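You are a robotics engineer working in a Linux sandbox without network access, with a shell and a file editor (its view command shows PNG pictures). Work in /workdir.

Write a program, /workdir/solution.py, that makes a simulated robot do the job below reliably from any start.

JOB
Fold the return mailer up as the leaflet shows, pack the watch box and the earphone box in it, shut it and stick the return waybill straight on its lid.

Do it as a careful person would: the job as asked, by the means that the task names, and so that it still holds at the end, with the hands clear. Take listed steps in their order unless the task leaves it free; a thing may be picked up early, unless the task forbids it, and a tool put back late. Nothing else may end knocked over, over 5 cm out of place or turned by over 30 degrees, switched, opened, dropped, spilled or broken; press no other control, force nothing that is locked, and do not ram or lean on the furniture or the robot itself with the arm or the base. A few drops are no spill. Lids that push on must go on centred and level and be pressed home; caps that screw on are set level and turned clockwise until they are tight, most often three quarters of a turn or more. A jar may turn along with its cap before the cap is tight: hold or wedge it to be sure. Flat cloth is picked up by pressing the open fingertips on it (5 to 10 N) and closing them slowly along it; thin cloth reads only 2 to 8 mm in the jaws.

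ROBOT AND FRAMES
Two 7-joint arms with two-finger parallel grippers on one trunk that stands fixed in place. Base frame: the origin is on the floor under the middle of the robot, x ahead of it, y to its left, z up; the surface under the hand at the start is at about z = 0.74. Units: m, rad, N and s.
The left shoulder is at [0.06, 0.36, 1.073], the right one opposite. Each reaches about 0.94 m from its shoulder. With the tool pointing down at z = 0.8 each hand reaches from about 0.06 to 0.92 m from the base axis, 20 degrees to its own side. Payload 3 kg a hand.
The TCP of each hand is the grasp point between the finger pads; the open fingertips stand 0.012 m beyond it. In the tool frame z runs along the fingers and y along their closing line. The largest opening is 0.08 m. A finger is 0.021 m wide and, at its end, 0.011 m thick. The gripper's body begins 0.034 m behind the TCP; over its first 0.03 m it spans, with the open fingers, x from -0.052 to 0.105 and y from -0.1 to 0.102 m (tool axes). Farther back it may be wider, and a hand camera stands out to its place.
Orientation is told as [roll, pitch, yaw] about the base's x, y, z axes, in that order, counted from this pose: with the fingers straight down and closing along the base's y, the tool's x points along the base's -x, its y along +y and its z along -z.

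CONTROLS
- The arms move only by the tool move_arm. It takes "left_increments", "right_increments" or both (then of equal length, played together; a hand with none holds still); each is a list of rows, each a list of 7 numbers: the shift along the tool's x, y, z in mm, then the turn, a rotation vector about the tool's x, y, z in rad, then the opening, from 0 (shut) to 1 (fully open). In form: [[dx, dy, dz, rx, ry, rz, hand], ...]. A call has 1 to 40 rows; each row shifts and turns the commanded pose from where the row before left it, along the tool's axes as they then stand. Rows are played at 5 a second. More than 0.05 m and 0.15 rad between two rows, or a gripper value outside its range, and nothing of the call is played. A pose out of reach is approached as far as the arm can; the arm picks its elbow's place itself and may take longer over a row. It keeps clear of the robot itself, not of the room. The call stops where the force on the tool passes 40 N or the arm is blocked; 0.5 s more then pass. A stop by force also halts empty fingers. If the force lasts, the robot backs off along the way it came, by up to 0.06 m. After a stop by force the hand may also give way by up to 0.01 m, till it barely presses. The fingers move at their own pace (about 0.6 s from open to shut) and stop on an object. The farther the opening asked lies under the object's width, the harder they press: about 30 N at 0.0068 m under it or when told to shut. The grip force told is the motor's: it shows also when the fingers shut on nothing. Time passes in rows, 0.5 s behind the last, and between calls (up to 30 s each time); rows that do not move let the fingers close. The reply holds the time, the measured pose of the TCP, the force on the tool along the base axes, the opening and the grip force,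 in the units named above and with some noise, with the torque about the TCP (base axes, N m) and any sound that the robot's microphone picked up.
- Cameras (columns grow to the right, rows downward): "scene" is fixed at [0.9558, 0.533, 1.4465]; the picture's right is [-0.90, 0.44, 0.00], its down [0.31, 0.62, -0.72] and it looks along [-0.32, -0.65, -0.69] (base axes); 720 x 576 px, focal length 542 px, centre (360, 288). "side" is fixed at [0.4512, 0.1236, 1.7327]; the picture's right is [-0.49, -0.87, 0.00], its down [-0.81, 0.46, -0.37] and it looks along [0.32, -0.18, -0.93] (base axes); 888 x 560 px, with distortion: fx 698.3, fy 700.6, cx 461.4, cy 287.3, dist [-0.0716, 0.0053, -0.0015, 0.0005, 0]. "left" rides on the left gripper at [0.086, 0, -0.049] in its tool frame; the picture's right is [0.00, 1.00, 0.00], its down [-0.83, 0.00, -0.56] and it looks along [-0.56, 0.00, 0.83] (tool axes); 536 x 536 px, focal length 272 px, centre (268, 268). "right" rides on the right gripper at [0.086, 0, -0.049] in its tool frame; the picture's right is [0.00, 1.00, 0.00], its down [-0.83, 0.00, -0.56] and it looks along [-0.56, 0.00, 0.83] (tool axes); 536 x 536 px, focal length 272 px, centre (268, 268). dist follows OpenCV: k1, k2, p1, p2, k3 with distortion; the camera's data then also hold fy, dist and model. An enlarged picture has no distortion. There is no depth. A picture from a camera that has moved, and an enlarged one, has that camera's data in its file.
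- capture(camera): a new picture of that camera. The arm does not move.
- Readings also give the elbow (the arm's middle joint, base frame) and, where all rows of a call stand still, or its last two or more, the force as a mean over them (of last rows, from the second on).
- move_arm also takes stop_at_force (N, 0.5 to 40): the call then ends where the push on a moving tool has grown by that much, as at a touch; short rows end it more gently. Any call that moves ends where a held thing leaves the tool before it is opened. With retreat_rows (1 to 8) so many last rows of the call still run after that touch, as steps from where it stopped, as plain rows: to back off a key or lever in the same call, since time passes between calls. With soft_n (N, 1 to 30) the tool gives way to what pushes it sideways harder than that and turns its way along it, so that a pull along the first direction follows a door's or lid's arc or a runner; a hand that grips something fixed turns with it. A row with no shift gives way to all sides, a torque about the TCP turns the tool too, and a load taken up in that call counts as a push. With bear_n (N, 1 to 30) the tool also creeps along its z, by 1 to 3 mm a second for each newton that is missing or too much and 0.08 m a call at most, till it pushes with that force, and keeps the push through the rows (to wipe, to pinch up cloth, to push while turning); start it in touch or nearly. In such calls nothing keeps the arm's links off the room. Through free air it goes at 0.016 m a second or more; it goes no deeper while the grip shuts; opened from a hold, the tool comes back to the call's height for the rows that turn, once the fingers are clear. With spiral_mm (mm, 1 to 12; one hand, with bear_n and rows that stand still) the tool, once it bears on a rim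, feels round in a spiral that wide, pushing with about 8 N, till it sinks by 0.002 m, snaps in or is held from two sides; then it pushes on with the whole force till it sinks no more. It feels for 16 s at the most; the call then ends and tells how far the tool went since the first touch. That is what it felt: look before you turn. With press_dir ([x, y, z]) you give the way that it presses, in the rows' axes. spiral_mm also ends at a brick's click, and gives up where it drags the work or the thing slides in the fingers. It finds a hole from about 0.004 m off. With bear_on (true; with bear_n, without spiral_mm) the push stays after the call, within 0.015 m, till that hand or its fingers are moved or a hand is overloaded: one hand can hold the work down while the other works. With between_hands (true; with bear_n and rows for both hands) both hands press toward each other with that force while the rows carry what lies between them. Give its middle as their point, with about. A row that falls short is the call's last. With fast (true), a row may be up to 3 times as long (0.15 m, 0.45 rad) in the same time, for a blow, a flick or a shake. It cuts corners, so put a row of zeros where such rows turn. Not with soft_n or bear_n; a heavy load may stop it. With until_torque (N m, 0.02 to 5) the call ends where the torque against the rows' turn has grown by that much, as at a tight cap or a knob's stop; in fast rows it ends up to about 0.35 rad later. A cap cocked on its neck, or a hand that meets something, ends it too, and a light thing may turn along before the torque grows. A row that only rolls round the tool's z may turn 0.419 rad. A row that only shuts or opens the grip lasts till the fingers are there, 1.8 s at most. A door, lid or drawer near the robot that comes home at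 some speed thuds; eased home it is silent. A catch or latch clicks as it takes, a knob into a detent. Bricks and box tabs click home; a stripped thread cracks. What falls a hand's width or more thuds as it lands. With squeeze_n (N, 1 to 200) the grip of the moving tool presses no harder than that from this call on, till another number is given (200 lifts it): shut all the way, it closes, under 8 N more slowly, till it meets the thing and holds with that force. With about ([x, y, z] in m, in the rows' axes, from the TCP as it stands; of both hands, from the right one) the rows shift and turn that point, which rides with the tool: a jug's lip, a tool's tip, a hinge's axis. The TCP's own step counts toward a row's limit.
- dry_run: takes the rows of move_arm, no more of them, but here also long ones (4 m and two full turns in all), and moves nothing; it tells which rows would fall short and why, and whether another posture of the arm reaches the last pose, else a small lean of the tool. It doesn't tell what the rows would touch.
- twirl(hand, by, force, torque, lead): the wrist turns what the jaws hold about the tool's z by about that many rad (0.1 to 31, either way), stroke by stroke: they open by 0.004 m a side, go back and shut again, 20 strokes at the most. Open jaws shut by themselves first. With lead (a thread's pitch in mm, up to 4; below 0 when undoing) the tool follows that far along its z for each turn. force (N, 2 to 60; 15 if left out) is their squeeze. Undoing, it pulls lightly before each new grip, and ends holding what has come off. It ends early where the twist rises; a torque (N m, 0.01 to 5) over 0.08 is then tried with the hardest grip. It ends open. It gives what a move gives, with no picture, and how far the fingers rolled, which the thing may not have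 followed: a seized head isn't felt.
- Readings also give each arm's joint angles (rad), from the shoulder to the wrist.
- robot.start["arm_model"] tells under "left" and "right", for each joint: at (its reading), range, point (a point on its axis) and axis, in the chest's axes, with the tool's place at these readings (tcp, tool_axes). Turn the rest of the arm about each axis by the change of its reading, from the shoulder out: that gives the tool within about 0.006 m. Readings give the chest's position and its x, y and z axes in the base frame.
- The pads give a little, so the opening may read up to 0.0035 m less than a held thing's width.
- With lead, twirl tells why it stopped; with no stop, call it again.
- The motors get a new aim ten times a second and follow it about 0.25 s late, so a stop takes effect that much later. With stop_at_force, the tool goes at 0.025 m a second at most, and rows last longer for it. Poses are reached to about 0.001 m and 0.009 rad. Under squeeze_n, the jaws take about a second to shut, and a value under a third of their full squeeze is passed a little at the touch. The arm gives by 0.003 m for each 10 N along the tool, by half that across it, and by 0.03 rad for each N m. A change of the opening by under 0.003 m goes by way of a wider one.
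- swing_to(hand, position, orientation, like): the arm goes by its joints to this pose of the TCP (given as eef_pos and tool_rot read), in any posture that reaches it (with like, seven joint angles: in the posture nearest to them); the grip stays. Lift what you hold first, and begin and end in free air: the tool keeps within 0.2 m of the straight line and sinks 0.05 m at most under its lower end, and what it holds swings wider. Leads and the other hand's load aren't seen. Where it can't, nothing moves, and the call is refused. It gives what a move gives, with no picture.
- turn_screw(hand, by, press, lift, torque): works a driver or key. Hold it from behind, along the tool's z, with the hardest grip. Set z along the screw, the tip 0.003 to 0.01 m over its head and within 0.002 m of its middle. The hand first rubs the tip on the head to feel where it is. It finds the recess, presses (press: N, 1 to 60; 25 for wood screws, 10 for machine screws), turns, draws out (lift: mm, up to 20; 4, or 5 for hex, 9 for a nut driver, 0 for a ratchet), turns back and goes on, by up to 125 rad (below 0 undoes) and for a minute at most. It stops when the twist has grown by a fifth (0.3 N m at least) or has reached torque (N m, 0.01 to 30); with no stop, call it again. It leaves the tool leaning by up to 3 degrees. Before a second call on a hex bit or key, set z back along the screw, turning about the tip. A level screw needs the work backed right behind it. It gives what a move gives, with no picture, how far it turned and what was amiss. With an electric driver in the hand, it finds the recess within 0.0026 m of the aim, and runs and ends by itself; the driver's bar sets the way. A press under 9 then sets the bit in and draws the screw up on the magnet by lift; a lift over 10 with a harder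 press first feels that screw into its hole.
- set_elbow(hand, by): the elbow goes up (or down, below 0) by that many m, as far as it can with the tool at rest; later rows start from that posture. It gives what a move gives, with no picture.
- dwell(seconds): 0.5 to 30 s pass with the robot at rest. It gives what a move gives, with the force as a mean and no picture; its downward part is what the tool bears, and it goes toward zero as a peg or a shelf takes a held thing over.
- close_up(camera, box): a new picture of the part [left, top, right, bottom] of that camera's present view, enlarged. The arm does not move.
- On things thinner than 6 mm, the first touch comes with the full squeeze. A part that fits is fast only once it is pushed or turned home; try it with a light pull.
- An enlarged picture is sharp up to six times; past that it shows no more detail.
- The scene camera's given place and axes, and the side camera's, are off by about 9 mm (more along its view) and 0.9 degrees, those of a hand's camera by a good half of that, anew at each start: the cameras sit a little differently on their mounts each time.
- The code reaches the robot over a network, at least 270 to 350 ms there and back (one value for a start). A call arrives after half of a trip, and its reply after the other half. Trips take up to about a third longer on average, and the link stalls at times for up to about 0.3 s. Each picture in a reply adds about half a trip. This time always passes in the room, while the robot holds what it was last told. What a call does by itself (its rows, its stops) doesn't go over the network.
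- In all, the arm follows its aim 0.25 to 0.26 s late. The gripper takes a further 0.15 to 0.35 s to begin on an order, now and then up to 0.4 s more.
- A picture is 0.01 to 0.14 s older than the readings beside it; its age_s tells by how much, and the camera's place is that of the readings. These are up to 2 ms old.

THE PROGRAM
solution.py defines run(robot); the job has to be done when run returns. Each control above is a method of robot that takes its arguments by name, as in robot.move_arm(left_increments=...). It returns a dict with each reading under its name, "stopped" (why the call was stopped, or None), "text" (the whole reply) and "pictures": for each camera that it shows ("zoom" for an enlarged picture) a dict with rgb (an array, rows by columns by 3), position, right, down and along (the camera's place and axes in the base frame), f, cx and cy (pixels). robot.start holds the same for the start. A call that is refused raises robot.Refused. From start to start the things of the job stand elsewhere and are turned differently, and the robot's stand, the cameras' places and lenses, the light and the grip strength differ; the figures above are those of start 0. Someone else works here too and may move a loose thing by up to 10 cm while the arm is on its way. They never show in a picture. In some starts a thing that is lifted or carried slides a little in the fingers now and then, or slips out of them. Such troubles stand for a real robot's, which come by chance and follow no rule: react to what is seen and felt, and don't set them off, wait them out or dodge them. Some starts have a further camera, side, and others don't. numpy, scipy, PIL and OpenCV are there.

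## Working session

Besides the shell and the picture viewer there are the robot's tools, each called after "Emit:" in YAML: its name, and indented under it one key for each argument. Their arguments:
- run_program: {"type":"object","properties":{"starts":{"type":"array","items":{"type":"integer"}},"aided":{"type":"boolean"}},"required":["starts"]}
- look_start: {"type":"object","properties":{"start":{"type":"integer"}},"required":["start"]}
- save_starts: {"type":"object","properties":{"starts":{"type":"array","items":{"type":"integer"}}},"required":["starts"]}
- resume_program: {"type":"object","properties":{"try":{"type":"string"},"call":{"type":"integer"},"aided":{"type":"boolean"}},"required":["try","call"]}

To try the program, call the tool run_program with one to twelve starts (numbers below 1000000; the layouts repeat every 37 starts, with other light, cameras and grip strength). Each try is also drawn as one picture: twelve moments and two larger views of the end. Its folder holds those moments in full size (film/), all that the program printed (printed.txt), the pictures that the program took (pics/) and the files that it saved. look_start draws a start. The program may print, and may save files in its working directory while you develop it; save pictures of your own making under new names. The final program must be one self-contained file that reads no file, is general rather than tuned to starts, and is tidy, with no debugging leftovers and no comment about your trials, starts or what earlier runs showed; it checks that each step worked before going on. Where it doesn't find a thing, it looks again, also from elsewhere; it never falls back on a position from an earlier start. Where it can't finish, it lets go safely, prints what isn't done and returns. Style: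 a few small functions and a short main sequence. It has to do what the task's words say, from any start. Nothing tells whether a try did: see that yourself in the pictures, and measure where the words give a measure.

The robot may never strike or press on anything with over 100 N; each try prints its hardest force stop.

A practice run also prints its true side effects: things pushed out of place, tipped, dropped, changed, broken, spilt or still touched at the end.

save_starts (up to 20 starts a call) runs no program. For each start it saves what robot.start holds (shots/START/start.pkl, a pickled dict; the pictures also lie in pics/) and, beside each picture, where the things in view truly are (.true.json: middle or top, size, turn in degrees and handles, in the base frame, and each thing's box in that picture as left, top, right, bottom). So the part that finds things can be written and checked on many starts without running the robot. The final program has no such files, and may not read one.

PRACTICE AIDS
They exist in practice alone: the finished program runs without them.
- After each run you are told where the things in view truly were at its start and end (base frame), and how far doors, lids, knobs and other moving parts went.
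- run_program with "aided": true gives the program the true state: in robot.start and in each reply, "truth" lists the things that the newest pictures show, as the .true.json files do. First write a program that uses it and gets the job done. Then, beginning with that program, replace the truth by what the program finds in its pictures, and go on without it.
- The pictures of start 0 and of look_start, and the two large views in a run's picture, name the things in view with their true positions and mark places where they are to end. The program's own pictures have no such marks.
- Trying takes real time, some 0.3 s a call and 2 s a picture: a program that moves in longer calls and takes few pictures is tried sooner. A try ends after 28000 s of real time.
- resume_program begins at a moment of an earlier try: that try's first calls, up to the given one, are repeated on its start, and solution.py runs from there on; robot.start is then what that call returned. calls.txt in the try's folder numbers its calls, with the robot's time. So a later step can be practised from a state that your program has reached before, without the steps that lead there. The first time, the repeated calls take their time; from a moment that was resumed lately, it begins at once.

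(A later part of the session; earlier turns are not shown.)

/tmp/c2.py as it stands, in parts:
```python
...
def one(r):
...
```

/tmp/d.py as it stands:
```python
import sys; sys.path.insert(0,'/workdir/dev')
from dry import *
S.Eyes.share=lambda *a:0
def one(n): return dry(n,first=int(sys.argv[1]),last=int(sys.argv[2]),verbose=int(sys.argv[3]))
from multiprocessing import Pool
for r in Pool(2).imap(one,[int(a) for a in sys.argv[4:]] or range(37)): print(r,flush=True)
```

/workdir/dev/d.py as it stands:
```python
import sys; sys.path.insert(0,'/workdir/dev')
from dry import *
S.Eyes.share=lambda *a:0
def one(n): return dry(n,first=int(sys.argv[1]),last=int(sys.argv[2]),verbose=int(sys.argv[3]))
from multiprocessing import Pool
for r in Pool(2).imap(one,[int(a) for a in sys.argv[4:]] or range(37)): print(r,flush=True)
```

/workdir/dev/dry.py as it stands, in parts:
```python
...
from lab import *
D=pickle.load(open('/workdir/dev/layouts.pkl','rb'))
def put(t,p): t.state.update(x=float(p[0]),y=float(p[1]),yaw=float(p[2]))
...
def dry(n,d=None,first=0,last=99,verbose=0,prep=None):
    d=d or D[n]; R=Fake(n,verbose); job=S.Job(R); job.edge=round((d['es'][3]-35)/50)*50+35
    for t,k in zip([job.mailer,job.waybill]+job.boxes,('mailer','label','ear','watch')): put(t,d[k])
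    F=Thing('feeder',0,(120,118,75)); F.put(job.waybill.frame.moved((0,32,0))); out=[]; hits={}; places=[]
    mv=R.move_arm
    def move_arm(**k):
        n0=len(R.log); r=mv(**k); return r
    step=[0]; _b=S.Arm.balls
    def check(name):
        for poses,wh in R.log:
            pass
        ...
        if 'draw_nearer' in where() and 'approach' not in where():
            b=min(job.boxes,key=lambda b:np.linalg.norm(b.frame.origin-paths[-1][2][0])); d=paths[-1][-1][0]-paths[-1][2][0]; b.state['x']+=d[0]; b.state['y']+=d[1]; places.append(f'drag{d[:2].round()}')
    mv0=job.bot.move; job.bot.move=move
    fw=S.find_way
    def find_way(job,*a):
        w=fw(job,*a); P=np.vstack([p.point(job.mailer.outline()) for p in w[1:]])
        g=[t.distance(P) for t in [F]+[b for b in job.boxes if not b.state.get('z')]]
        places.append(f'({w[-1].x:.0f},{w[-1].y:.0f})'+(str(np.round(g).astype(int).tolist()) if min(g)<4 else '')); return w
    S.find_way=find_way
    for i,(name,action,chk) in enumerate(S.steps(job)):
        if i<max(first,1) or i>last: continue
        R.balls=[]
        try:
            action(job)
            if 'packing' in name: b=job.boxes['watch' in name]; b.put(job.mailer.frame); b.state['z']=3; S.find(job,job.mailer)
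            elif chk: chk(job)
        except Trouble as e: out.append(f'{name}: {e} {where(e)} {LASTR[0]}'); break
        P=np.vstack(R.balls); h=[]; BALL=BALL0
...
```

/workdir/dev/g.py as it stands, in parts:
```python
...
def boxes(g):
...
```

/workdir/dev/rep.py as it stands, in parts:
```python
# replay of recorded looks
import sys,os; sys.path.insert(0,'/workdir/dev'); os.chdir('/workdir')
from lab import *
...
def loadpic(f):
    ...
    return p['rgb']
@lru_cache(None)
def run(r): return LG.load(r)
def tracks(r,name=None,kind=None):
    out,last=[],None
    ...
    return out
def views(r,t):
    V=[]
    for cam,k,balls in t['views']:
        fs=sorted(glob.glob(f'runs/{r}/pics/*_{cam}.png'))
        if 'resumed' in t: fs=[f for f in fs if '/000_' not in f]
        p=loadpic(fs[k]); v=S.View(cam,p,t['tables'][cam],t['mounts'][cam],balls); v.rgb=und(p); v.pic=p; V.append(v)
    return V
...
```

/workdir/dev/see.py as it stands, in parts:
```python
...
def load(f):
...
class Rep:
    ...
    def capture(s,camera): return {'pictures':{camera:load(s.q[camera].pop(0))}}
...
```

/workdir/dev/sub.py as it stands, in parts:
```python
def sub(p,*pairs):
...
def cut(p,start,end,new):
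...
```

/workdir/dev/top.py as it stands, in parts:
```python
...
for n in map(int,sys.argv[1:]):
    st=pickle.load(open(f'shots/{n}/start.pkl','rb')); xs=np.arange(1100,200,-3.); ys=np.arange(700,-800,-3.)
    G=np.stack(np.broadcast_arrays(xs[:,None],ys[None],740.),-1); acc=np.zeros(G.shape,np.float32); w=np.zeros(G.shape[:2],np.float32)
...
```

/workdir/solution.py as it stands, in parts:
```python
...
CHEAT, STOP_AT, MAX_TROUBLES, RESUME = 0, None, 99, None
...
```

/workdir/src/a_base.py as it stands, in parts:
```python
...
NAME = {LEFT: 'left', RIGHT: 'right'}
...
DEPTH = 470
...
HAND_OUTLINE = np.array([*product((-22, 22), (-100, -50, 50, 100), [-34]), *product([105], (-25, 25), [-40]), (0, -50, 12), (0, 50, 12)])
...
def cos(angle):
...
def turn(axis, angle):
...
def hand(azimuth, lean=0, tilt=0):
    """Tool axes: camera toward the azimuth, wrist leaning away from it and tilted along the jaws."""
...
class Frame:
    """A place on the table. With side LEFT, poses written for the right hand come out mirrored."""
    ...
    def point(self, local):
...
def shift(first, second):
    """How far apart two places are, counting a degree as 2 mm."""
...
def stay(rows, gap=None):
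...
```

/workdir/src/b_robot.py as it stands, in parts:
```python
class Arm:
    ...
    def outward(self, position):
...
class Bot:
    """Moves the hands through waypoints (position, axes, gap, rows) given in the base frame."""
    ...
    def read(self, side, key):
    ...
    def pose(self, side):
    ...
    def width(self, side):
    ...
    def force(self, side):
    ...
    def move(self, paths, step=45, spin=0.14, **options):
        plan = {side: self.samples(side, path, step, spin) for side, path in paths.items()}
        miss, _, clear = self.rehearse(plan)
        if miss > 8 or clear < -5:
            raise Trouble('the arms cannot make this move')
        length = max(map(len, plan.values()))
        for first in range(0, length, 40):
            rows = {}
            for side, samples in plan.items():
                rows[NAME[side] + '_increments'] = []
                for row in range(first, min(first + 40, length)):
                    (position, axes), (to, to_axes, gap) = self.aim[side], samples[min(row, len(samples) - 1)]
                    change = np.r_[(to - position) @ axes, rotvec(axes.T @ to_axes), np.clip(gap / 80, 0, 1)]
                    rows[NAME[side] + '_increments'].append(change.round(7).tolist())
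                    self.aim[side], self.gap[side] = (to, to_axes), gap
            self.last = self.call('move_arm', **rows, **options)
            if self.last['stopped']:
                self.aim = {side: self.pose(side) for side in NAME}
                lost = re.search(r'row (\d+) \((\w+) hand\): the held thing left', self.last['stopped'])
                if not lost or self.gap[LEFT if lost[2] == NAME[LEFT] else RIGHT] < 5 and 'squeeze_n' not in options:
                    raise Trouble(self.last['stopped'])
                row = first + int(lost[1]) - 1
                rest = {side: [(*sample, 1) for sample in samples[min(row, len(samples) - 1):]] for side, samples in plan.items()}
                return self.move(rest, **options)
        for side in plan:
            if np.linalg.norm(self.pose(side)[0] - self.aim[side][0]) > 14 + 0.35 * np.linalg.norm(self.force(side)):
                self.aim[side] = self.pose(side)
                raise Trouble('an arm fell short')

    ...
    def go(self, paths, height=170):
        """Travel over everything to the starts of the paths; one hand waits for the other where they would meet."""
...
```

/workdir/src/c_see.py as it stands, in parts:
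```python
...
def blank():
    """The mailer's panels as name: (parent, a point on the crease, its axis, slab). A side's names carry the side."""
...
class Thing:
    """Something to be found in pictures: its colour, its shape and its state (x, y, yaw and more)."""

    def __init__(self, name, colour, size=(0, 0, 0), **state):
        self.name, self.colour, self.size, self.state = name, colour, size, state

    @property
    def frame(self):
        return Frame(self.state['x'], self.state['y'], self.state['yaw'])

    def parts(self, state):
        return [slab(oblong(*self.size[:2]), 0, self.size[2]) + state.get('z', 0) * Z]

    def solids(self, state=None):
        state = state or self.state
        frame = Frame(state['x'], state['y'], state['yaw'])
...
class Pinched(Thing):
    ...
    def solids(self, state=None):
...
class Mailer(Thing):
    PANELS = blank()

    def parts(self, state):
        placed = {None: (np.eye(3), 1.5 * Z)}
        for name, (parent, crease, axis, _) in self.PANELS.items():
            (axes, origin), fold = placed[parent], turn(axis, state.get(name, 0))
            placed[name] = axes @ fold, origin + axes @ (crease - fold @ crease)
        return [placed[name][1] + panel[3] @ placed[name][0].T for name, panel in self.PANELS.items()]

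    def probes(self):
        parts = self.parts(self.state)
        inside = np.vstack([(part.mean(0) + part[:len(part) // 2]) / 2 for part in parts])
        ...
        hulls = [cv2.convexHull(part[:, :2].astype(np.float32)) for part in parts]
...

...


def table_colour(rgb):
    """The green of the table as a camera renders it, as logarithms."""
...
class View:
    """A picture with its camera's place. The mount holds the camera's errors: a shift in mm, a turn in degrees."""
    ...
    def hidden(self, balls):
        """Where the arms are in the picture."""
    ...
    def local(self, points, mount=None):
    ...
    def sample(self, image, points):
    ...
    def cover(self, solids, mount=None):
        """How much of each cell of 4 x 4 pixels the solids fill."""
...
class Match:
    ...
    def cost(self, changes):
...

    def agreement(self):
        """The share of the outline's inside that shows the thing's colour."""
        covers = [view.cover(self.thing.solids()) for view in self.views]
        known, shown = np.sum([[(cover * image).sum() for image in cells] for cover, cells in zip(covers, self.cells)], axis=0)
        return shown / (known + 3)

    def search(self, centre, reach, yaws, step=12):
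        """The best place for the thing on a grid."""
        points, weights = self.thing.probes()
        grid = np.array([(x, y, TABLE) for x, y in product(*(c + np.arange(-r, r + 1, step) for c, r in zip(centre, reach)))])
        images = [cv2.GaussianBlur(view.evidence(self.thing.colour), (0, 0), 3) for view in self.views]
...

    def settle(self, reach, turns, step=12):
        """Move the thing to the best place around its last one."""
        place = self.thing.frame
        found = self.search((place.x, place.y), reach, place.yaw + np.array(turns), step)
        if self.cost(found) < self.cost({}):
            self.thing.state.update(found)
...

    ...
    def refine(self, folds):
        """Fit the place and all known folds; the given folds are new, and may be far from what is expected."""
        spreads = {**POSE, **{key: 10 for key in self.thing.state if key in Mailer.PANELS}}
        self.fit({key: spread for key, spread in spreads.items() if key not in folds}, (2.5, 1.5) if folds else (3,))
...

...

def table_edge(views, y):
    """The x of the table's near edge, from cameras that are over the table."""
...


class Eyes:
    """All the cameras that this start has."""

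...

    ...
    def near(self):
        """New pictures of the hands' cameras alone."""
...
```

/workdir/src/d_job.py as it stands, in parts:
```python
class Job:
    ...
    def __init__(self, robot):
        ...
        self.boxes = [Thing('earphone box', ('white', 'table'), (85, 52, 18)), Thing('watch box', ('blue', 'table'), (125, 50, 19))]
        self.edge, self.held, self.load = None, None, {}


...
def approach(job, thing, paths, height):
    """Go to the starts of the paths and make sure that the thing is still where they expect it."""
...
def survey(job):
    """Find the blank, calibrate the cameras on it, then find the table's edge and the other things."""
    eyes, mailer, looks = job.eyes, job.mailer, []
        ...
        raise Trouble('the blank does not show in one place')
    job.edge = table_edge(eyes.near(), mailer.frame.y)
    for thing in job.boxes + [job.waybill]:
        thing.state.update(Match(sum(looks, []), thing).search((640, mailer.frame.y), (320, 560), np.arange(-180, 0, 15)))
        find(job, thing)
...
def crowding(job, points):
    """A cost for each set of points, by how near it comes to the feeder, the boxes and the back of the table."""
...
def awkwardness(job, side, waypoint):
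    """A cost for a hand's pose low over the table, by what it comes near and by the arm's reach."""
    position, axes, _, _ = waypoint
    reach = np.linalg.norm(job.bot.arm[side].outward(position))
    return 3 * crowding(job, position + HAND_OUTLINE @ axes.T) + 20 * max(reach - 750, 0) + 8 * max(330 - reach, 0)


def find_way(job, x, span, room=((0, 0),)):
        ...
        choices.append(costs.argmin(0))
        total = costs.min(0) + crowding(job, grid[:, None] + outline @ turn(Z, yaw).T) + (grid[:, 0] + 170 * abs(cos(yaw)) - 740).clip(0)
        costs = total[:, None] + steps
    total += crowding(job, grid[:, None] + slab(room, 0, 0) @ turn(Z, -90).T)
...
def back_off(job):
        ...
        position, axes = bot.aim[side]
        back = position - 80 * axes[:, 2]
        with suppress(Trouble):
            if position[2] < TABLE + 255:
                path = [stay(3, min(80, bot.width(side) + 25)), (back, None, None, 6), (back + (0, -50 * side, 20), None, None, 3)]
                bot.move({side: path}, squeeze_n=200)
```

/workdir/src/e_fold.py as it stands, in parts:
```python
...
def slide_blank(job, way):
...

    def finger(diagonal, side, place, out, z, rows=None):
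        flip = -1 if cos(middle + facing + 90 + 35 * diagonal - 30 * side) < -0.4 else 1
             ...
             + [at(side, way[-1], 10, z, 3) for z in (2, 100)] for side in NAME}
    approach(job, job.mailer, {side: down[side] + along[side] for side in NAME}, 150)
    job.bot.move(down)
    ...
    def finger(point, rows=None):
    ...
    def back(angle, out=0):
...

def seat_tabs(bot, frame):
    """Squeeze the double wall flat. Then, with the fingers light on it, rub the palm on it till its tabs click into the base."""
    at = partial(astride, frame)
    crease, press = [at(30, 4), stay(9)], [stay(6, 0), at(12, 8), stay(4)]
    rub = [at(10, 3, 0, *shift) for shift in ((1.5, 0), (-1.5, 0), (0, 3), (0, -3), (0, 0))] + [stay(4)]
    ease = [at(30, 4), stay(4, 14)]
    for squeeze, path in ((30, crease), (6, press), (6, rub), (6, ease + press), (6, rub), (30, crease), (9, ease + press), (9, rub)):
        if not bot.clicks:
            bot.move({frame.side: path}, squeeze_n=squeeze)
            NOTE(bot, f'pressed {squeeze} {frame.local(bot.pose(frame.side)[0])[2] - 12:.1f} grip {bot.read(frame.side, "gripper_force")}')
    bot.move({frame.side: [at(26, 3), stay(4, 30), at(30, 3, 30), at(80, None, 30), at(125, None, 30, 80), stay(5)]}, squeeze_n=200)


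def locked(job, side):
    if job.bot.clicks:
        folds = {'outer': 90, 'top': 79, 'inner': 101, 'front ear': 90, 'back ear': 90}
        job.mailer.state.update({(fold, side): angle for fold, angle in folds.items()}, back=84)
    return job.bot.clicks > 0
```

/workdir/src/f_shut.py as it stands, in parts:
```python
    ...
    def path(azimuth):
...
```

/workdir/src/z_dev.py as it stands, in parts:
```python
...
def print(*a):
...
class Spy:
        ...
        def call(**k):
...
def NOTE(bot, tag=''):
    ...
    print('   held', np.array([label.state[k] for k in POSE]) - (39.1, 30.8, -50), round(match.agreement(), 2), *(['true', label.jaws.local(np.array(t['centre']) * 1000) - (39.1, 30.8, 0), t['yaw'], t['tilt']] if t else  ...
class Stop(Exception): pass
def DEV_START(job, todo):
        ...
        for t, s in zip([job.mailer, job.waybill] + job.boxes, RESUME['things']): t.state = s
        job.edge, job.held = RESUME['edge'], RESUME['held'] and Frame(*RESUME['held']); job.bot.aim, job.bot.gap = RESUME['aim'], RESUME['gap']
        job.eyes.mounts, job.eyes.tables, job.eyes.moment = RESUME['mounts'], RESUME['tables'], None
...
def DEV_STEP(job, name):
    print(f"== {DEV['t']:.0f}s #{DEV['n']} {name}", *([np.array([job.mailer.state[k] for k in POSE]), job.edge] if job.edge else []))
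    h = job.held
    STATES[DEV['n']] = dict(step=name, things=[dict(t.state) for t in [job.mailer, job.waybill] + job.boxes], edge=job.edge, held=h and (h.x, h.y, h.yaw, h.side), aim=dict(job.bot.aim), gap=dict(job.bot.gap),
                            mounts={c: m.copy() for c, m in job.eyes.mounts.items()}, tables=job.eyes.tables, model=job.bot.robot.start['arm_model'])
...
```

```bash
cd /workdir; cp -r src bak/src_067; python3 - <<'E'
import sys; sys.path.insert(0,'/workdir/dev')
from sub import *
sub('c_see.py','''    """Something to be found in pictures: its colour, its shape and its state (x, y, yaw and more)."""

    def __init__(self, name, colour, size=(0, 0, 0), **state):
        self.name, self.colour, self.size, self.state = name, colour, size, state
''','''    """Something to be found in pictures: its colour, its shape and its state (x, y, yaw and more)."""
    DOUBT = 0.25

    def __init__(self, name, colour, size=(0, 0, 0), **state):
        self.name, self.colour, self.size, self.state = name, colour, size, state
        self.farthest, self.rigid = np.inf, set()
''',
"    PANELS = blank()\n","    PANELS, DOUBT = blank(), 0\n",
'''    def agreement(self):
        """The share of the outline's inside that shows the thing's colour."""
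        covers = [view.cover(self.thing.solids()) for view in self.views]
        known, shown = np.sum([[(cover * image).sum() for image in cells] for cover, cells in zip(covers, self.cells)], axis=0)
        return shown / (known + 3)
''','''    def shares(self):
        """The shares of the outline's inside that speak for the thing and against it; both are 0 where it is hidden."""
        covers = [view.cover(self.thing.solids()) for view in self.views]
        known, shown = np.sum([[(cover * image).sum() for image in cells] for cover, cells in zip(covers, self.cells)] + [(0, 0)], axis=0)
        return np.array([shown, known - shown]) / (known + 3)

    def agreement(self):
        return self.shares()[0]
''',
"for c, r in zip(centre, reach)))])","for c, r in zip(centre, reach))) if x < self.thing.farthest])",
'''        """Move the thing to the best place around its last one."""''','''        """Move the thing to the best place around its last one, if the pictures speak against that one."""''',
"        if self.cost(found) < self.cost({}):","        if self.cost(found) < self.cost({}) and self.shares()[1] > self.thing.DOUBT:",
"{key: 10 for key in self.thing.state if key in Mailer.PANELS}}","{key: 10 for key in self.thing.state if key in Mailer.PANELS and key not in self.thing.rigid}}")
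cut('c_see.py','def table_edge','class Eyes','''def table_edge(views, frame):
    """Where the frame's x axis comes onto the table, seen from cameras that are over the table."""
    xs = np.arange(-520.0, 0)
    grid, steps = frame.point(np.stack(np.broadcast_arrays(xs[:, None], np.arange(-450.0, 450, 15), 0), axis=-1)), 0
    for view in views:
        table, off = (view.sample(mask.astype(np.float32), grid) for mask in (view.masks['table'], ~view.masks['table'] & ~view.masks['card']))
        steps = steps + (np.roll(off, 3, axis=0) * np.roll(table, -3, axis=0)).sum(1)
    return frame.point((xs[cv2.GaussianBlur(steps[5:-5], (0, 0), 2).argmax() + 5], 0, 0))


''')
sub('d_job.py','''    job.edge = table_edge(eyes.near(), mailer.frame.y)
    for thing in job.boxes + [job.waybill]:
''','''    job.edge = table_edge(eyes.near(), Frame(700, mailer.frame.y - 100, 0))[0]
    job.left_edge = table_edge(eyes.near(), Frame(job.edge + 200, mailer.frame.y + 150, -90))[1]
    for thing in job.boxes + [job.waybill]:
        thing.farthest = job.edge + DEPTH - 30
''',"self.edge, self.held, self.load = None, None, {}","self.edge, self.left_edge, self.held, self.load = None, None, None, {}","then find the table's edge and","then find the table's edges and")
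sub('e_fold.py','''        job.mailer.state.update({(fold, side): angle for fold, angle in folds.items()}, back=84)
''','''        job.mailer.state.update({(fold, side): angle for fold, angle in folds.items()}, back=84)
        job.mailer.rigid |= {(fold, side) for fold in folds}
''')
sub('z_dev.py',"job.edge, job.held = RESUME['edge'],","job.left_edge, job.mailer.rigid = RESUME.get('left_edge', 435), RESUME.get('rigid', set()); job.edge, job.held = RESUME['edge'],","edge=job.edge, held=","edge=job.edge, left_edge=job.left_edge, rigid=set(job.mailer.rigid), held=",", job.edge] if job.edge else",", job.edge, job.left_edge] if job.edge else")
E
cat dev/sub.py; ./mk
python3 - <<'E'
import re
p='/workdir/dev/rep.py'; s=open(p).read()
s=s.replace("v=S.View(cam,p,t['tables'][cam],","v=S.View(cam,p,tcol(fs[0]) if '/000_' in fs[0] else t['tables'][cam],").replace("def views(r,t):","@lru_cache(None)\ndef tcol(f): return S.table_colour(loadpic(f)['rgb'])\ndef views(r,t):")
open(p,'w').write(s)
E
cat > /tmp/e.py <<'E'
import sys; sys.path.insert(0,'/workdir/dev')
from rep import *
seen=set()
for r in sorted(glob.glob('runs/06[0-7]*')):
    r=r[5:]
    try: t=tracks(r,'mailer')[0]
    except Exception: continue
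    n=int(r.split('start')[1].split('_')[0])
    if t['n']!=10 or n in seen: continue
    seen.add(n); V=[v for v in views(r,t) if v.camera in('left','right')]; y=t['after']['y']
    e=S.table_edge(V,Frame(700,y-100,0))[0]; print(r,round(e),round(S.table_edge(V,Frame(e+200,y+150,-90))[1]),'mailer y',round(y))
E
python3 /tmp/e.py
```

```text
def sub(p,*pairs):
    p='/workdir/src/'+p; s=open(p).read()
    for a,b in zip(pairs[::2],pairs[1::2]):
        assert s.count(a)==1,(p,a,s.count(a)); s=s.replace(a,b)
    open(p,'w').write(s)
def cut(p,start,end,new):
    p='/workdir/src/'+p; s=open(p).read(); a=s.index(start); b=s.index(end,a) if end else len(s)
    open(p,'w').write(s[:a]+new+s[b:])Traceback (most recent call last):
  File "/tmp/e.py", line 10, in <module>
    seen.add(n); V=[v for v in views(r,t) if v.camera in('left','right')]; y=t['after']['y']
                               ~~~~~^^^^^
  File "/workdir/dev/rep.py", line 27, in views
    p=loadpic(fs[k]); v=S.View(cam,p,tcol(fs[0]) if '/000_' in fs[0] else t['tables'][cam],t['mounts'][cam],balls); v.rgb=und(p); v.pic=p; V.append(v)
              ~~^^^
IndexError: list index out of range
```

```bash
cd /workdir; sed -i 's/    seen.add(n); V=\[v for v in views(r,t)/    if not os.path.exists(f"runs\/{r}\/pics\/000_left.png") or len(glob.glob(f"runs\/{r}\/pics\/*"))<20: continue\n    seen.add(n); V=[v for v in views(r,t)/; s/06\[0-7\]/0[3-6][0-9]/' /tmp/e.py; python3 /tmp/e.py 2>&1 | tail -30; df -h /workdir | tail -1; du -sh runs
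```

```text
066_start0 490 312 mailer y -86
066_start14 344 233 mailer y -162
066_start17 335 339 mailer y -46
066_start2 291 393 mailer y 27
066_start21 440 430 mailer y 43
066_start9 440 239 mailer y -89
067_start11 295 282 mailer y -96
067_start20 333 441 mailer y 55
067_start23 348 286 mailer y -113
067_start26 382 220 mailer y -160
067_start35 437 243 mailer y -72
067_start5 286 336 mailer y -34
067_start7 337 237 mailer y -104
/dev/vda        252G  3.4G   78G   5% /
1.8G	runs
```

```bash
cd /workdir; sed -i "s/try: t=tracks(r,'mailer')\[0\]/try: t=tracks(r,'waybill')[0]; t['after']=tracks(r,'mailer')[0]['after']/" /tmp/e.py; python3 /tmp/e.py 2>&1 | tail -30
```

```text
066_start0 485 340 mailer y -86
066_start14 334 237 mailer y -162
066_start17 334 338 mailer y -46
066_start2 285 390 mailer y 27
066_start21 435 434 mailer y 43
066_start9 434 241 mailer y -89
067_start11 285 285 mailer y -96
067_start20 332 438 mailer y 55
067_start23 334 288 mailer y -113
067_start26 384 234 mailer y -160
067_start35 434 243 mailer y -72
067_start5 285 338 mailer y -34
067_start7 335 241 mailer y -104
```

```bash
cd /workdir; cat > dev/seat.py <<'E'
import sys,re,glob
for f in sorted(glob.glob(f'/workdir/runs/{sys.argv[1]}*/dev.txt')):
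    side=None; out=[]
    for l in open(f):
        if l.startswith('=='):
            if out: print(f.split('/')[3][4:],side,' '.join(out)); out=[]
            side=l.split('locking the ')[1][0].upper() if 'locking' in l else None
        elif side:
            g=lambda k:(re.search(side+k+r'=(-?\d+)',l) or [0,'?'])[1]
            if ' down |' in l or ' pressed ' in l:
                w=l.split(' w ')[1].split()['LR'.index(side)]; F=l.split('| F ')[1].split()['LR'.index(side)]
                tag='\n      D' if ' down |' in l else '['+' '.join(re.search(r'pressed (\S+) (\S+) grip (\S+)',l).groups())+']'
                out.append(f"{tag}{g('top')}/{g('inner')} w{float(w):.0f} F{float(F):.0f}"+(' b'+(re.search(r'back=(\d+)',l) or [0,'?'])[1] if ' down |' in l else ''))
            elif 'click' in l: out.append('CLICK'*l.count('click'))
            elif l.startswith('TROUBLE'): out.append('TROUBLE:'+l.split(None,3)[3][:60].replace('stopped in ',''))
    if out: print(f.split('/')[3][4:],side,' '.join(out))
E
python3 dev/seat.py 067
```

```text
start0 L 
      D53/110 w19 F3 b81 [30 31.4 20.0]58/121 w9 F1 [6 21.1 6.1]61/118 w9 F18 [6 18.9 7.0]74/106 w10 F19 [6 20.4 5.8]72/108 w10 F17 CLICKCLICK [6 18.8 5.8]80/100 w9 F21
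start14 L 
      D54/111 w18 F2 b81 [30 29.3 28.5]58/121 w8 F4 TROUBLE:row 18 (left hand): the force on the tool passed  
      D41/113 w23 F15 b78 [30 34.1 21.5]48/116 w17 F13 [6 20.6 2.8]60/112 w16 F19 [6 19.0 3.9]73/100 w16 F20 [6 22.3 21.8]63/116 w9 F28 [6 21.4 21.8]65/114 w9 F24 [30 28.0 24.9]65/115 w9 F4 [9 21.4 14.7]64/115 w9 F24 [9 20.3 15.1]69/111 w9 F24 
      D43/112 w22 F15 b79 [30 32.7 22.0]52/116 w15 F11 [6 19.8 3.5]65/112 w11 F22 [6 19.2 13.7]69/110 w9 F20 [6 19.9 6.4]70/110 w9 F21 CLICKCLICK [6 18.4 6.6]80/101 w9 F18
start14 R 
      D91/72 w20 F5 b? [30 31.4 23.6]70/110 w9 F4 CLICKCLICK [6 18.6 7.5]83/98 w10 F17
start17 L 
      D57/111 w19 F4 b81 [30 29.3 27.7]58/121 w8 F1 TROUBLE:row 17 (left hand): the force on the tool passed  
      D46/114 w20 F9 b80 [30 31.1 28.1]57/122 w9 F5 TROUBLE:row 16 (left hand): the force on the tool passed  
      D45/114 w22 F6 b79 [30 30.7 28.3]56/123 w8 F5 [6 20.8 6.7]61/118 w9 F24 CLICKCLICK [6 18.3 8.9]80/100 w10 F19
start17 R 
      D92/72 w19 F5 b? [30 31.7 25.8]81/86 w16 F5 [6 19.5 7.9]76/94 w17 F17 [6 18.7 8.7]76/94 w18 F19 [6 19.7 6.8]75/96 w17 F16 [6 18.7 7.8]76/95 w17 F20 [30 27.1 27.2]77/103 w9 F6 CLICKCLICK [9 18.8 8.5]81/99 w10 F17
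start20 L 
      D73/96 w18 F3 b83 [30 29.7 28.0]69/111 w8 F1 TROUBLE:row 15 (left hand): the force on the tool passed  
      D47/113 w20 F13 b79 [30 32.3 29.0]58/122 w8 F7 TROUBLE:row 13 (left hand): the force on the tool passed  TROUBLE:row 24 (left hand): the arm was blocked (arm near 
      D50/114 w19 F7 b80 [30 30.6 28.0]58/122 w8 F4 TROUBLE:row 15 (left hand): the force on the tool passed 
start23 L 
      D57/113 w19 F4 b82 [30 29.1 22.8]59/120 w8 F2 [6 20.6 7.6]64/116 w9 F20 CLICKCLICK [6 18.1 7.9]80/101 w9 F21
start23 R 
      D91/73 w20 F7 b? [30 31.2 22.2]78/90 w16 F5 [6 20.3 5.8]74/98 w16 F16 [6 19.1 7.1]74/98 w16 F19 [6 20.2 5.0]73/99 w15 F16 [6 19.2 6.4]73/99 w16 F18 [30 27.1 28.2]70/110 w9 F7 [9 20.3 5.7]70/105 w13 F17 [9 19.5 5.3]70/105 w13 F19 
      D74/94 w18 F2 b? [30 29.8 27.2]70/110 w9 F0 CLICKCLICK [6 19.9 7.7]86/95 w10 F18
start26 L 
      D78/91 w19 F2 b84 [30 29.6 26.7]69/111 w9 F1 CLICKCLICK [6 19.2 7.6]80/100 w10 F21
start26 R 
      D92/71 w20 F6 b? [30 31.8 23.6]83/83 w17 F5 [6 20.6 6.7]77/92 w18 F18 [6 19.4 7.4]78/92 w18 F22 [6 20.0 6.7]77/93 w17 F19 [6 18.7 7.9]77/94 w18 F19 [30 27.6 26.0]75/105 w9 F3 [9 20.5 6.7]70/104 w13 F19 [9 19.2 7.2]71/104 w14 F20 
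      D79/100 w18 F0 b? [30 29.8 29.0]80/101 w9 F3 CLICKCLICK [6 19.6 7.3]81/100 w10 F18
start35 L 
      D58/109 w18 F3 b82 [30 30.0 40.0]60/120 w8 F1 [6 20.9 7.8]63/116 w9 F24 [6 19.2 9.4]74/106 w10 F22 [6 24.4 18.9]74/106 w9 F29 [6 21.7 18.5]75/105 w9 F25 [30 28.2 27.4]75/106 w9 F4 [9 20.6 8.3]72/108 w9 F18 CLICKCLICK [9 19.1 8.7]80/101 w9 F18
start35 R 
      D91/72 w20 F7 b? [30 31.0 25.0]81/86 w16 F5 [6 19.5 5.3]75/96 w17 F20 [6 18.5 7.1]75/96 w17 F23 [6 19.4 5.5]75/97 w16 F18 [6 18.6 7.1]75/96 w17 F22 [30 27.4 27.2]76/104 w9 F4 CLICKCLICK [9 19.5 9.7]82/98 w9 F19
start5 L 
      D51/112 w19 F6 b80 [30 30.3 20.4]58/121 w8 F3 [6 20.0 7.1]64/115 w9 F23 CLICKCLICK [6 18.5 7.8]80/101 w10 F20
start5 R 
      D91/72 w20 F7 b? [30 31.5 22.5]75/96 w14 F7 [6 19.2 7.0]71/104 w14 F20 [6 18.8 7.1]71/104 w14 F23 [6 19.5 5.7]71/104 w14 F19 [6 18.9 6.4]71/104 w14 F21 [30 28.3 24.5]69/111 w9 F3 [9 20.1 5.6]70/107 w12 F18 [9 19.3 5.5]69/107 w12 F21 
      D75/104 w18 F1 b? [30 30.1 30.8]76/105 w9 F0 CLICKCLICK [6 19.3 5.3]81/100 w9 F16
start7 L 
      D28/110 w30 F32 b75 [30 41.7 27.0]31/112 w28 F31 [6 23.7 6.0]42/110 w32 F28 [6 20.4 2.9]53/106 w28 F25 [6 20.6 4.4]60/118 w10 F20 [6 18.9 5.8]70/109 w11 F20 [30 28.1 30.0]70/110 w9 F6 [9 21.0 9.3]65/115 w9 F21 [9 19.0 9.8]76/105 w9 F21 
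      D30/111 w30 F24 b75 [30 39.4 22.9]33/112 w28 F23 [6 23.4 5.3]45/110 w29 F25 [6 21.1 5.1]59/101 w27 F24 [6 19.7 6.0]69/111 w9 F20 CLICKCLICK [6 18.6 6.0]80/101 w9 F21
start7 R 
      D92/72 w20 F4 b? [30 31.5 24.1]72/99 w14 F5 [6 19.4 6.8]71/103 w14 F19 [6 18.9 7.4]72/103 w14 F23 [6 19.5 5.8]72/100 w15 F19 [6 18.8 5.2]72/100 w15 F22 [30 27.3 27.9]71/109 w9 F4 [9 20.3 7.1]69/110 w10 F22 [9 19.3 7.2]69/110 w10 F23 
      D78/101 w18 F1 b? [30 29.7 27.9]79/102 w9 F2 CLICKCLICK [6 18.7 6.7]81/99 w10 F17
start9 L 
      D53/111 w19 F6 b81 [30 29.9 20.5]58/121 w8 F2 [6 19.8 7.1]65/114 w9 F24 CLICKCLICK [6 18.3 6.9]80/100 w10 F22
start9 R 
      D92/71 w20 F6 b? [30 30.7 20.8]84/82 w18 F4 [6 19.2 7.1]79/90 w19 F17 [6 19.1 6.3]79/90 w19 F21 [6 19.7 5.6]78/91 w18 F18 [6 18.6 6.9]79/90 w19 F20 [30 27.1 21.3]74/106 w9 F5 CLICKCLICK [9 19.8 7.9]81/99 w9 F17
```

```bash
cd /workdir; python3 - <<'E'
import sys; sys.path.insert(0,'/workdir/dev')
from sub import *
cut('e_fold.py','def seat_tabs','def locked','''def seat_tabs(bot, frame):
    """Squeeze the double wall flat. Then, with the fingers light on it, rub the palm on it till its tabs click into the base."""
    at, side = partial(astride, frame), frame.side
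    for z in (10, 10, 8, 8, 7):
        if not bot.clicks:
            bot.move({side: [at(30, 4), stay(9)]})
            NOTE(bot, f'pressed 0 {frame.local(bot.pose(frame.side)[0])[2] - 12:.1f} grip {bot.read(frame.side, "gripper_force")}')
            gap = bot.width(side) - 0.6
            rub = [at(z, 3, gap, *shift) for shift in ((1.5, 0), (-1.5, 0), (0, 3), (0, -3), (0, 0))]
            for path in ([stay(7, gap), at(z + 2, 8, gap)], rub):
                if not bot.clicks:
                    bot.move({side: path + [stay(4)]})
                    NOTE(bot, f'pressed {z} {frame.local(bot.pose(frame.side)[0])[2] - 12:.1f} grip {bot.read(frame.side, "gripper_force")}')
    bot.move({side: [at(24, 3, 12), stay(4, 30), at(30, 3, 30), at(80, None, 30), at(125, None, 30, 80), stay(5)]})


''')
sub('b_robot.py'," < 5 and 'squeeze_n' not in options:"," < 5:")
sub('d_job.py','''        back = position - 80 * axes[:, 2]
''','''        back = position - 80 * axes[:, 2]
        back[0] = max(back[0], min(position[0] + 70, 380))
''',"(back + (0, -50 * side, 20), None, None, 3)]\n                bot.move({side: path}, squeeze_n=200)","(back + (10, -50 * side, 20), None, None, 3)]\n                bot.move({side: path})",
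'''    """A cost for a hand's pose low over the table, by what it comes near and by the arm's reach."""
    position, axes, _, _ = waypoint
    reach = np.linalg.norm(job.bot.arm[side].outward(position))
    return 3 * crowding(job, position + HAND_OUTLINE @ axes.T) + 20 * max(reach - 750, 0) + 8 * max(330 - reach, 0)
''','''    """A cost for a hand's pose low over the table, by what it comes near, the robot included, and by the arm's reach."""
    position, axes, _, _ = waypoint
    reach, outline = np.linalg.norm(job.bot.arm[side].outward(position)), position + HAND_OUTLINE @ axes.T
    return 5 * crowding(job, outline) + 8 * max(205 - outline[:, 0].min(), 0) + 20 * max(reach - 750, 0) + 8 * max(330 - reach, 0)


def shoving(job, points):
    """A cost for each set of points, by how near to the table's left edge it would push the boxes."""
    cost = 0
    for box in job.boxes:
        low, high = box.solids()[0].min(0), box.solids()[0].max(0)
        abreast = (points[..., 0] > low[0] - 8) & (points[..., 0] < high[0] + 8) & (points[..., 2] < high[2] + 3)
        room = np.inf if box.state.get('z') else max(job.left_edge - box.frame.y - 40, 0)
        cost = cost + 60 * ((points[..., 1] - low[1]) * abreast - room).max(-1).clip(0)
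    return cost
''',
'''        total = costs.min(0) + crowding(job, grid[:, None] + outline @ turn(Z, yaw).T) + (grid[:, 0] + 170 * abs(cos(yaw)) - 740).clip(0)
''','''        points = grid[:, None] + outline @ turn(Z, yaw).T
        total = costs.min(0) + crowding(job, points) + shoving(job, points) + (grid[:, 0] + 170 * abs(cos(yaw)) - 740).clip(0)
''')
cut('e_fold.py','    def finger(diagonal, side, place','    approach(job, job.mailer, {side: down','''    def finger(diagonal, face, side, place, out, z, rows=None):
        flip = -1 if cos(middle + facing + 90 + 35 * diagonal - 30 * side) < -0.4 else 1
        corner, axes = (173 + 0.7 * out, -side * diagonal * (74 + out), z), hand(35 * side * diagonal - 90 * flip, 0, -5 * flip * face)
        return Frame(place.x, place.y, place.yaw + facing, side).pose(corner, axes, 80, (0, -45 * flip * face, 12), rows)

    def best_face(diagonal, side):
        return min((max(awkwardness(job, side, finger(diagonal, face, side, place, 5, 0)) for place in way) - 20 * face, face) for face in (1, -1))
    twist = np.clip(way[-1].yaw - way[0].yaw, -20, 20)
    diagonal = min((1, -1), key=lambda diagonal: max(best_face(diagonal, side)[0] for side in NAME) - diagonal * twist)
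    at = {side: partial(finger, diagonal, best_face(diagonal, side)[1], side) for side in NAME}
    down = {side: [at[side](way[0], *step) for step in ((10, 45), (10, 20), (10, 0.8, 8), (0, 0.8, 3))] for side in NAME}
    along = {side: [at[side](place, 0, 0.8, int(shift(last, place) / 6) + 1) for last, place in zip(way, way[1:])]
             + [at[side](way[-1], 10, z, 3) for z in (2, 25)] + [at[side](Frame(max(way[-1].x, 450), way[-1].y, way[-1].yaw), 10, 100, 3)] for side in NAME}
''') if 0 else cut('d_job.py','XXXX',None,'') if 0 else None
E
grep -n "def slide_blank" src/*.py
```

```text
src/e_fold.py:9:def slide_blank(job, way):
```

```bash
cd /workdir; python3 - <<'E'
import sys; sys.path.insert(0,'/workdir/dev')
from sub import *
cut('e_fold.py','    def finger(diagonal, side, place','    approach(job, job.mailer, {side: down','''    def finger(diagonal, face, side, place, out, z, rows=None):
        flip = -1 if cos(middle + facing + 90 + 35 * diagonal - 30 * side) < -0.4 else 1
        corner, axes = (173 + 0.7 * out, -side * diagonal * (74 + out), z), hand(35 * side * diagonal - 90 * flip, 0, -5 * flip * face)
        return Frame(place.x, place.y, place.yaw + facing, side).pose(corner, axes, 80, (0, -45 * flip * face, 12), rows)

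    def best_face(diagonal, side):
        return min((max(awkwardness(job, side, finger(diagonal, face, side, place, 5, 0)) for place in way) - 20 * face, face) for face in (1, -1))
    twist = np.clip(way[-1].yaw - way[0].yaw, -20, 20)
    diagonal = min((1, -1), key=lambda diagonal: max(best_face(diagonal, side)[0] for side in NAME) - diagonal * twist)
    at = {side: partial(finger, diagonal, best_face(diagonal, side)[1], side) for side in NAME}
    DEV_SLIDE(diagonal, [best_face(diagonal, side) for side in NAME])
    down = {side: [at[side](way[0], *step) for step in ((10, 45), (10, 20), (10, 0.8, 8), (0, 0.8, 3))] for side in NAME}
    along = {side: [at[side](place, 0, 0.8, int(shift(last, place) / 6) + 1) for last, place in zip(way, way[1:])]
             + [at[side](way[-1], 10, z, 3) for z in (2, 100)] for side in NAME}
''')
sub('z_dev.py',"class Stop(Exception)","def DEV_SLIDE(diagonal, faces): print('   slide', diagonal, [(round(c), f) for c, f in faces])\nclass Stop(Exception)")
E
grep -n "def seat_tabs" -A16 src/e_fold.py | head -30; grep -n "def shoving" src/d_job.py; ./mk
python3 - <<'E'
import sys; sys.path.insert(0,'/workdir/dev')
from rep import *
D=pickle.load(open('dev/layouts.pkl','rb'))
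for n in range(37):
    st=pickle.load(open(f'shots/{n}/start.pkl','rb')); V=[S.View(c,p,S.table_colour(p['rgb']),np.zeros(6),np.zeros((0,4))) for c,p in st['pictures'].items()]
    e=round((D[n]['es'][3]-35)/50)*50+35; l=S.table_edge(V,Frame(e+200,D[n]['mailer'][1]+150,-90))[1]; D[n]['left']=round((l-38)/50)*50+38; print(n,e,round(l),round(D[n]['left']-D[n]['watch'][1]),round(D[n]['left']-D[n]['ear'][1]),end=' | ')
pickle.dump(D,open('dev/layouts.pkl','wb'))
p='/workdir/dev/dry.py'; s=open(p).read()
s=s.replace("/50)*50+35\n","/50)*50+35; job.left_edge=d['left']\n").replace("    S.find_way=find_way\n","    S.find_way=find_way; S.DEV_SLIDE=lambda d,f:places.append('s'+''.join('+-'[a<0] for a in (d,f[0][1],f[1][1]))+str(round(max(f)[0])))\n")
open(p,'w').write(s)
E
```

```text
217:def seat_tabs(bot, frame):
218-    """Squeeze the double wall flat. Then, with the fingers light on it, rub the palm on it till its tabs click into the base."""
219-    at, side = partial(astride, frame), frame.side
220-    for z in (10, 10, 8, 8, 7):
221-        if not bot.clicks:
222-            bot.move({side: [at(30, 4), stay(9)]})
223-            NOTE(bot, f'pressed 0 {frame.local(bot.pose(frame.side)[0])[2] - 12:.1f} grip {bot.read(frame.side, "gripper_force")}')
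224-            gap = bot.width(side) - 0.6
225-            rub = [at(z, 3, gap, *shift) for shift in ((1.5, 0), (-1.5, 0), (0, 3), (0, -3), (0, 0))]
226-            for path in ([stay(7, gap), at(z + 2, 8, gap)], rub):
227-                if not bot.clicks:
228-                    bot.move({side: path + [stay(4)]})
229-                    NOTE(bot, f'pressed {z} {frame.local(bot.pose(frame.side)[0])[2] - 12:.1f} grip {bot.read(frame.side, "gripper_force")}')
230-    bot.move({side: [at(24, 3, 12), stay(4, 30), at(30, 3, 30), at(80, None, 30), at(125, None, 30, 80), stay(5)]})
231-
232-
233-def locked(job, side):
93:def shoving(job, points):
0 485 341 172 95 | 1 385 441 75 118 | 2 285 385 59 79 | 3 385 441 75 123 | 4 385 439 71 100 | 5 285 332 93 62 | 6 385 233 78 237 | 7 335 229 82 105 | 8 385 284 63 137 | 9 435 239 75 186 | 10 385 332 74 149 | 11 285 280 89 147 | 12 335 389 110 112 | 13 335 346 82 165 | 14 335 230 60 126 | 15 335 382 69 207 | 16 385 381 108 62 | 17 335 329 83 174 | 18 385 340 94 131 | 19 435 338 93 144 | 20 335 440 93 175 | 21 435 434 84 195 | 22 435 435 78 100 | 23 335 288 93 116 | 24 435 431 82 97 | 25 335 333 55 199 | 26 385 219 161 111 | 27 335 337 70 160 | 28 335 397 88 96 | 29 435 280 65 101 | 30 335 277 82 120 | 31 385 232 70 101 | 32 285 284 170 65 | 33 335 390 90 109 | 34 285 319 88 130 | 35 435 238 81 57 | 36 335 294 87 157 | 
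```

```bash
cd /workdir; (python3 dev/d.py 1 6 0 > /tmp/dry1.txt 2>&1 &) ; sleep 8; cat > dev/p_ear.py <<'E'
_visit = Bot.visit
def visit(self, side, path, height=170, **o):
    if height != 60: return _visit(self, side, path, height, **o)
    self.go({side: path}, height)
    for a, b in ((1, 5), (5, 9), (9, 12), (12, 13), (13, 14), (14, 15), (15, 16), (16, 17)):
        self.move({side: path[a:b]}); self.robot.capture(camera='scene'); self.last = self.call('dwell', seconds=0.5); NOTE(self, f'ear {b} F {self.force(side)}')
        if b in (12, 16): self.robot.capture(camera=NAME[side]); self.robot.capture(camera='side')
    self.move({side: path[17:]})
Bot.visit = visit
E
./mk resume=067_start0:184 probe=dev/p_ear.py stop='packing the earphone box' troubles=2
```

```text
resume at folding the right ears
```

Emit:
resume_program:
  try: "067_start0"
  call: 184
  aided: true

```text
start 0: the program ran to its end; ended at 765 s after 104 calls; force stops 0; side effects: return box front is still touched; picture: runs/068_start0/film.png
truly, at the start (base frame, m): return mailer middle [0.68, -0.09, 0.741], turned 127.0 degrees; watch box middle [0.6, 0.166, 0.749], turned 156.0 degrees; return mailer inside top [0.677, -0.092, 0.743], turned 127.0 degrees; earphone box middle [0.859, 0.243, 0.749], turned -158.0 degrees; return waybill middle [0.744, -0.408, 0.815], turned -79.0 degrees; return mailer left lid wing middle [0.599, -0.293, 0.741], turned to 0.0 degrees (shut 90.0, open 0.0); return mailer right inner wall middle [0.558, 0.075, 0.741], turned to 0.0 degrees (shut 90.0, open 0.0); return mailer tuck flap middle [0.461, -0.252, 0.741], turned to -0.0 degrees (shut 90.0, open 0.0); return mailer lid middle [0.532, -0.199, 0.741], turned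 to -0.0 degrees (shut 90.0, open 0.0); return mailer right wall top middle [0.579, 0.047, 0.741], turned to 0.0 degrees (shut 90.0, open 0.0); return mailer left back ear middle [0.682, -0.246, 0.741], turned to 0.0 degrees (shut 90.0, open 0.0); return mailer back wall middle [0.605, -0.145, 0.741], turned to -0.0 degrees (shut 90.0, open 0.0); return mailer right outer wall middle [0.599, 0.019, 0.741], turned to 0.0 degrees (shut 90.0, open 0.0); label feeder middle [0.776, -0.402, 0.777], turned -79.0 degrees; return mailer right front ear middle [0.678, 0.067, 0.741], turned to -0.0 degrees (shut 90.0, open 0.0); return mailer right back ear middle [0.53, -0.042, 0.741], turned to 0.0 degrees (shut 90.0, open 0.0)
truly, at the end (base frame, m): return mailer middle [0.557, -0.021, 0.742], turned -90.0 degrees; watch box middle [0.598, 0.185, 0.749], turned 168.0 degrees; return mailer inside top [0.561, -0.021, 0.744], turned -90.0 degrees; earphone box middle [0.859, 0.243, 0.749], turned -158.0 degrees; return waybill middle [0.744, -0.408, 0.815], turned -79.0 degrees; return mailer left wall top middle [0.558, 0.08, 0.805], turned to 82.6 degrees (shut 90.0, open 0.0); return mailer left inner wall middle [0.557, 0.076, 0.775], turned to 96.7 degrees (shut 90.0, open 0.0); return mailer left outer wall middle [0.557, 0.083, 0.773], turned to 89.6 degrees (shut 90.0, open 0.0); return mailer front wall middle [0.495, -0.02, 0.773], turned to 88.4 degrees (shut 90.0, open 0.0); return mailer right lid wing middle [0.629, -0.136, 0.866], turned to -1.2 degrees (shut 90.0, open 0.0); return mailer right wall top middle [0.557, -0.12, 0.806], turned to 86.0 degrees (shut 90.0, open 0.0); return mailer right outer wall middle [0.557, -0.124, 0.774], turned to 89.5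 degrees (shut 90.0, open 0.0); return mailer right inner wall middle [0.557, -0.117, 0.775], turned to 93.4 degrees (shut 90.0, open 0.0); return mailer right front ear middle [0.522, -0.12, 0.774], turned to 89.5 degrees (shut 90.0, open 0.0); return mailer right back ear middle [0.593, -0.121, 0.775], turned to 89.5 degrees (shut 90.0, open 0.0); return mailer back wall middle [0.621, -0.021, 0.774], turned to 85.5 degrees (shut 90.0, open 0.0)
truly, parts that move: return mailer left lid wing turns from 90 (shut) to 0 (open) degrees: 0 at the start, 0 to 0.2 on the way, 0.2 at the end; return mailer right inner wall turns from 90 (shut) to 0 (open) degrees: 0 at the start, 0 to 106.2 on the way, 93.4 at the end; return mailer tuck flap turns from 90 (shut) to 0 (open) degrees: -0 at the start, -0 to 1 on the way, 0.8 at the end; return mailer lid turns from 90 (shut) to 0 (open) degrees: -0 at the start, -0.4 to 1.4 on the way, -0.4 at the end; return mailer right wall top turns from 90 (shut) to 0 (open) degrees: 0 at the start, -0.1 to 95.2 on the way, 86 at the end; return mailer left back ear turns from 90 (shut) to 0 (open) degrees: 0 at the start, -15.2 to 90 on the way, 89.5 at the end; return mailer back wall turns from 90 (shut) to 0 (open) degrees: -0 at the start, -0 to 143.2 on the way, 85.5 at the end; return mailer right outer wall turns from 90 (shut) to 0 (open) degrees: 0 at the start, -1.4 to 90.4 on the way, 89.5 at the end
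stopped
```

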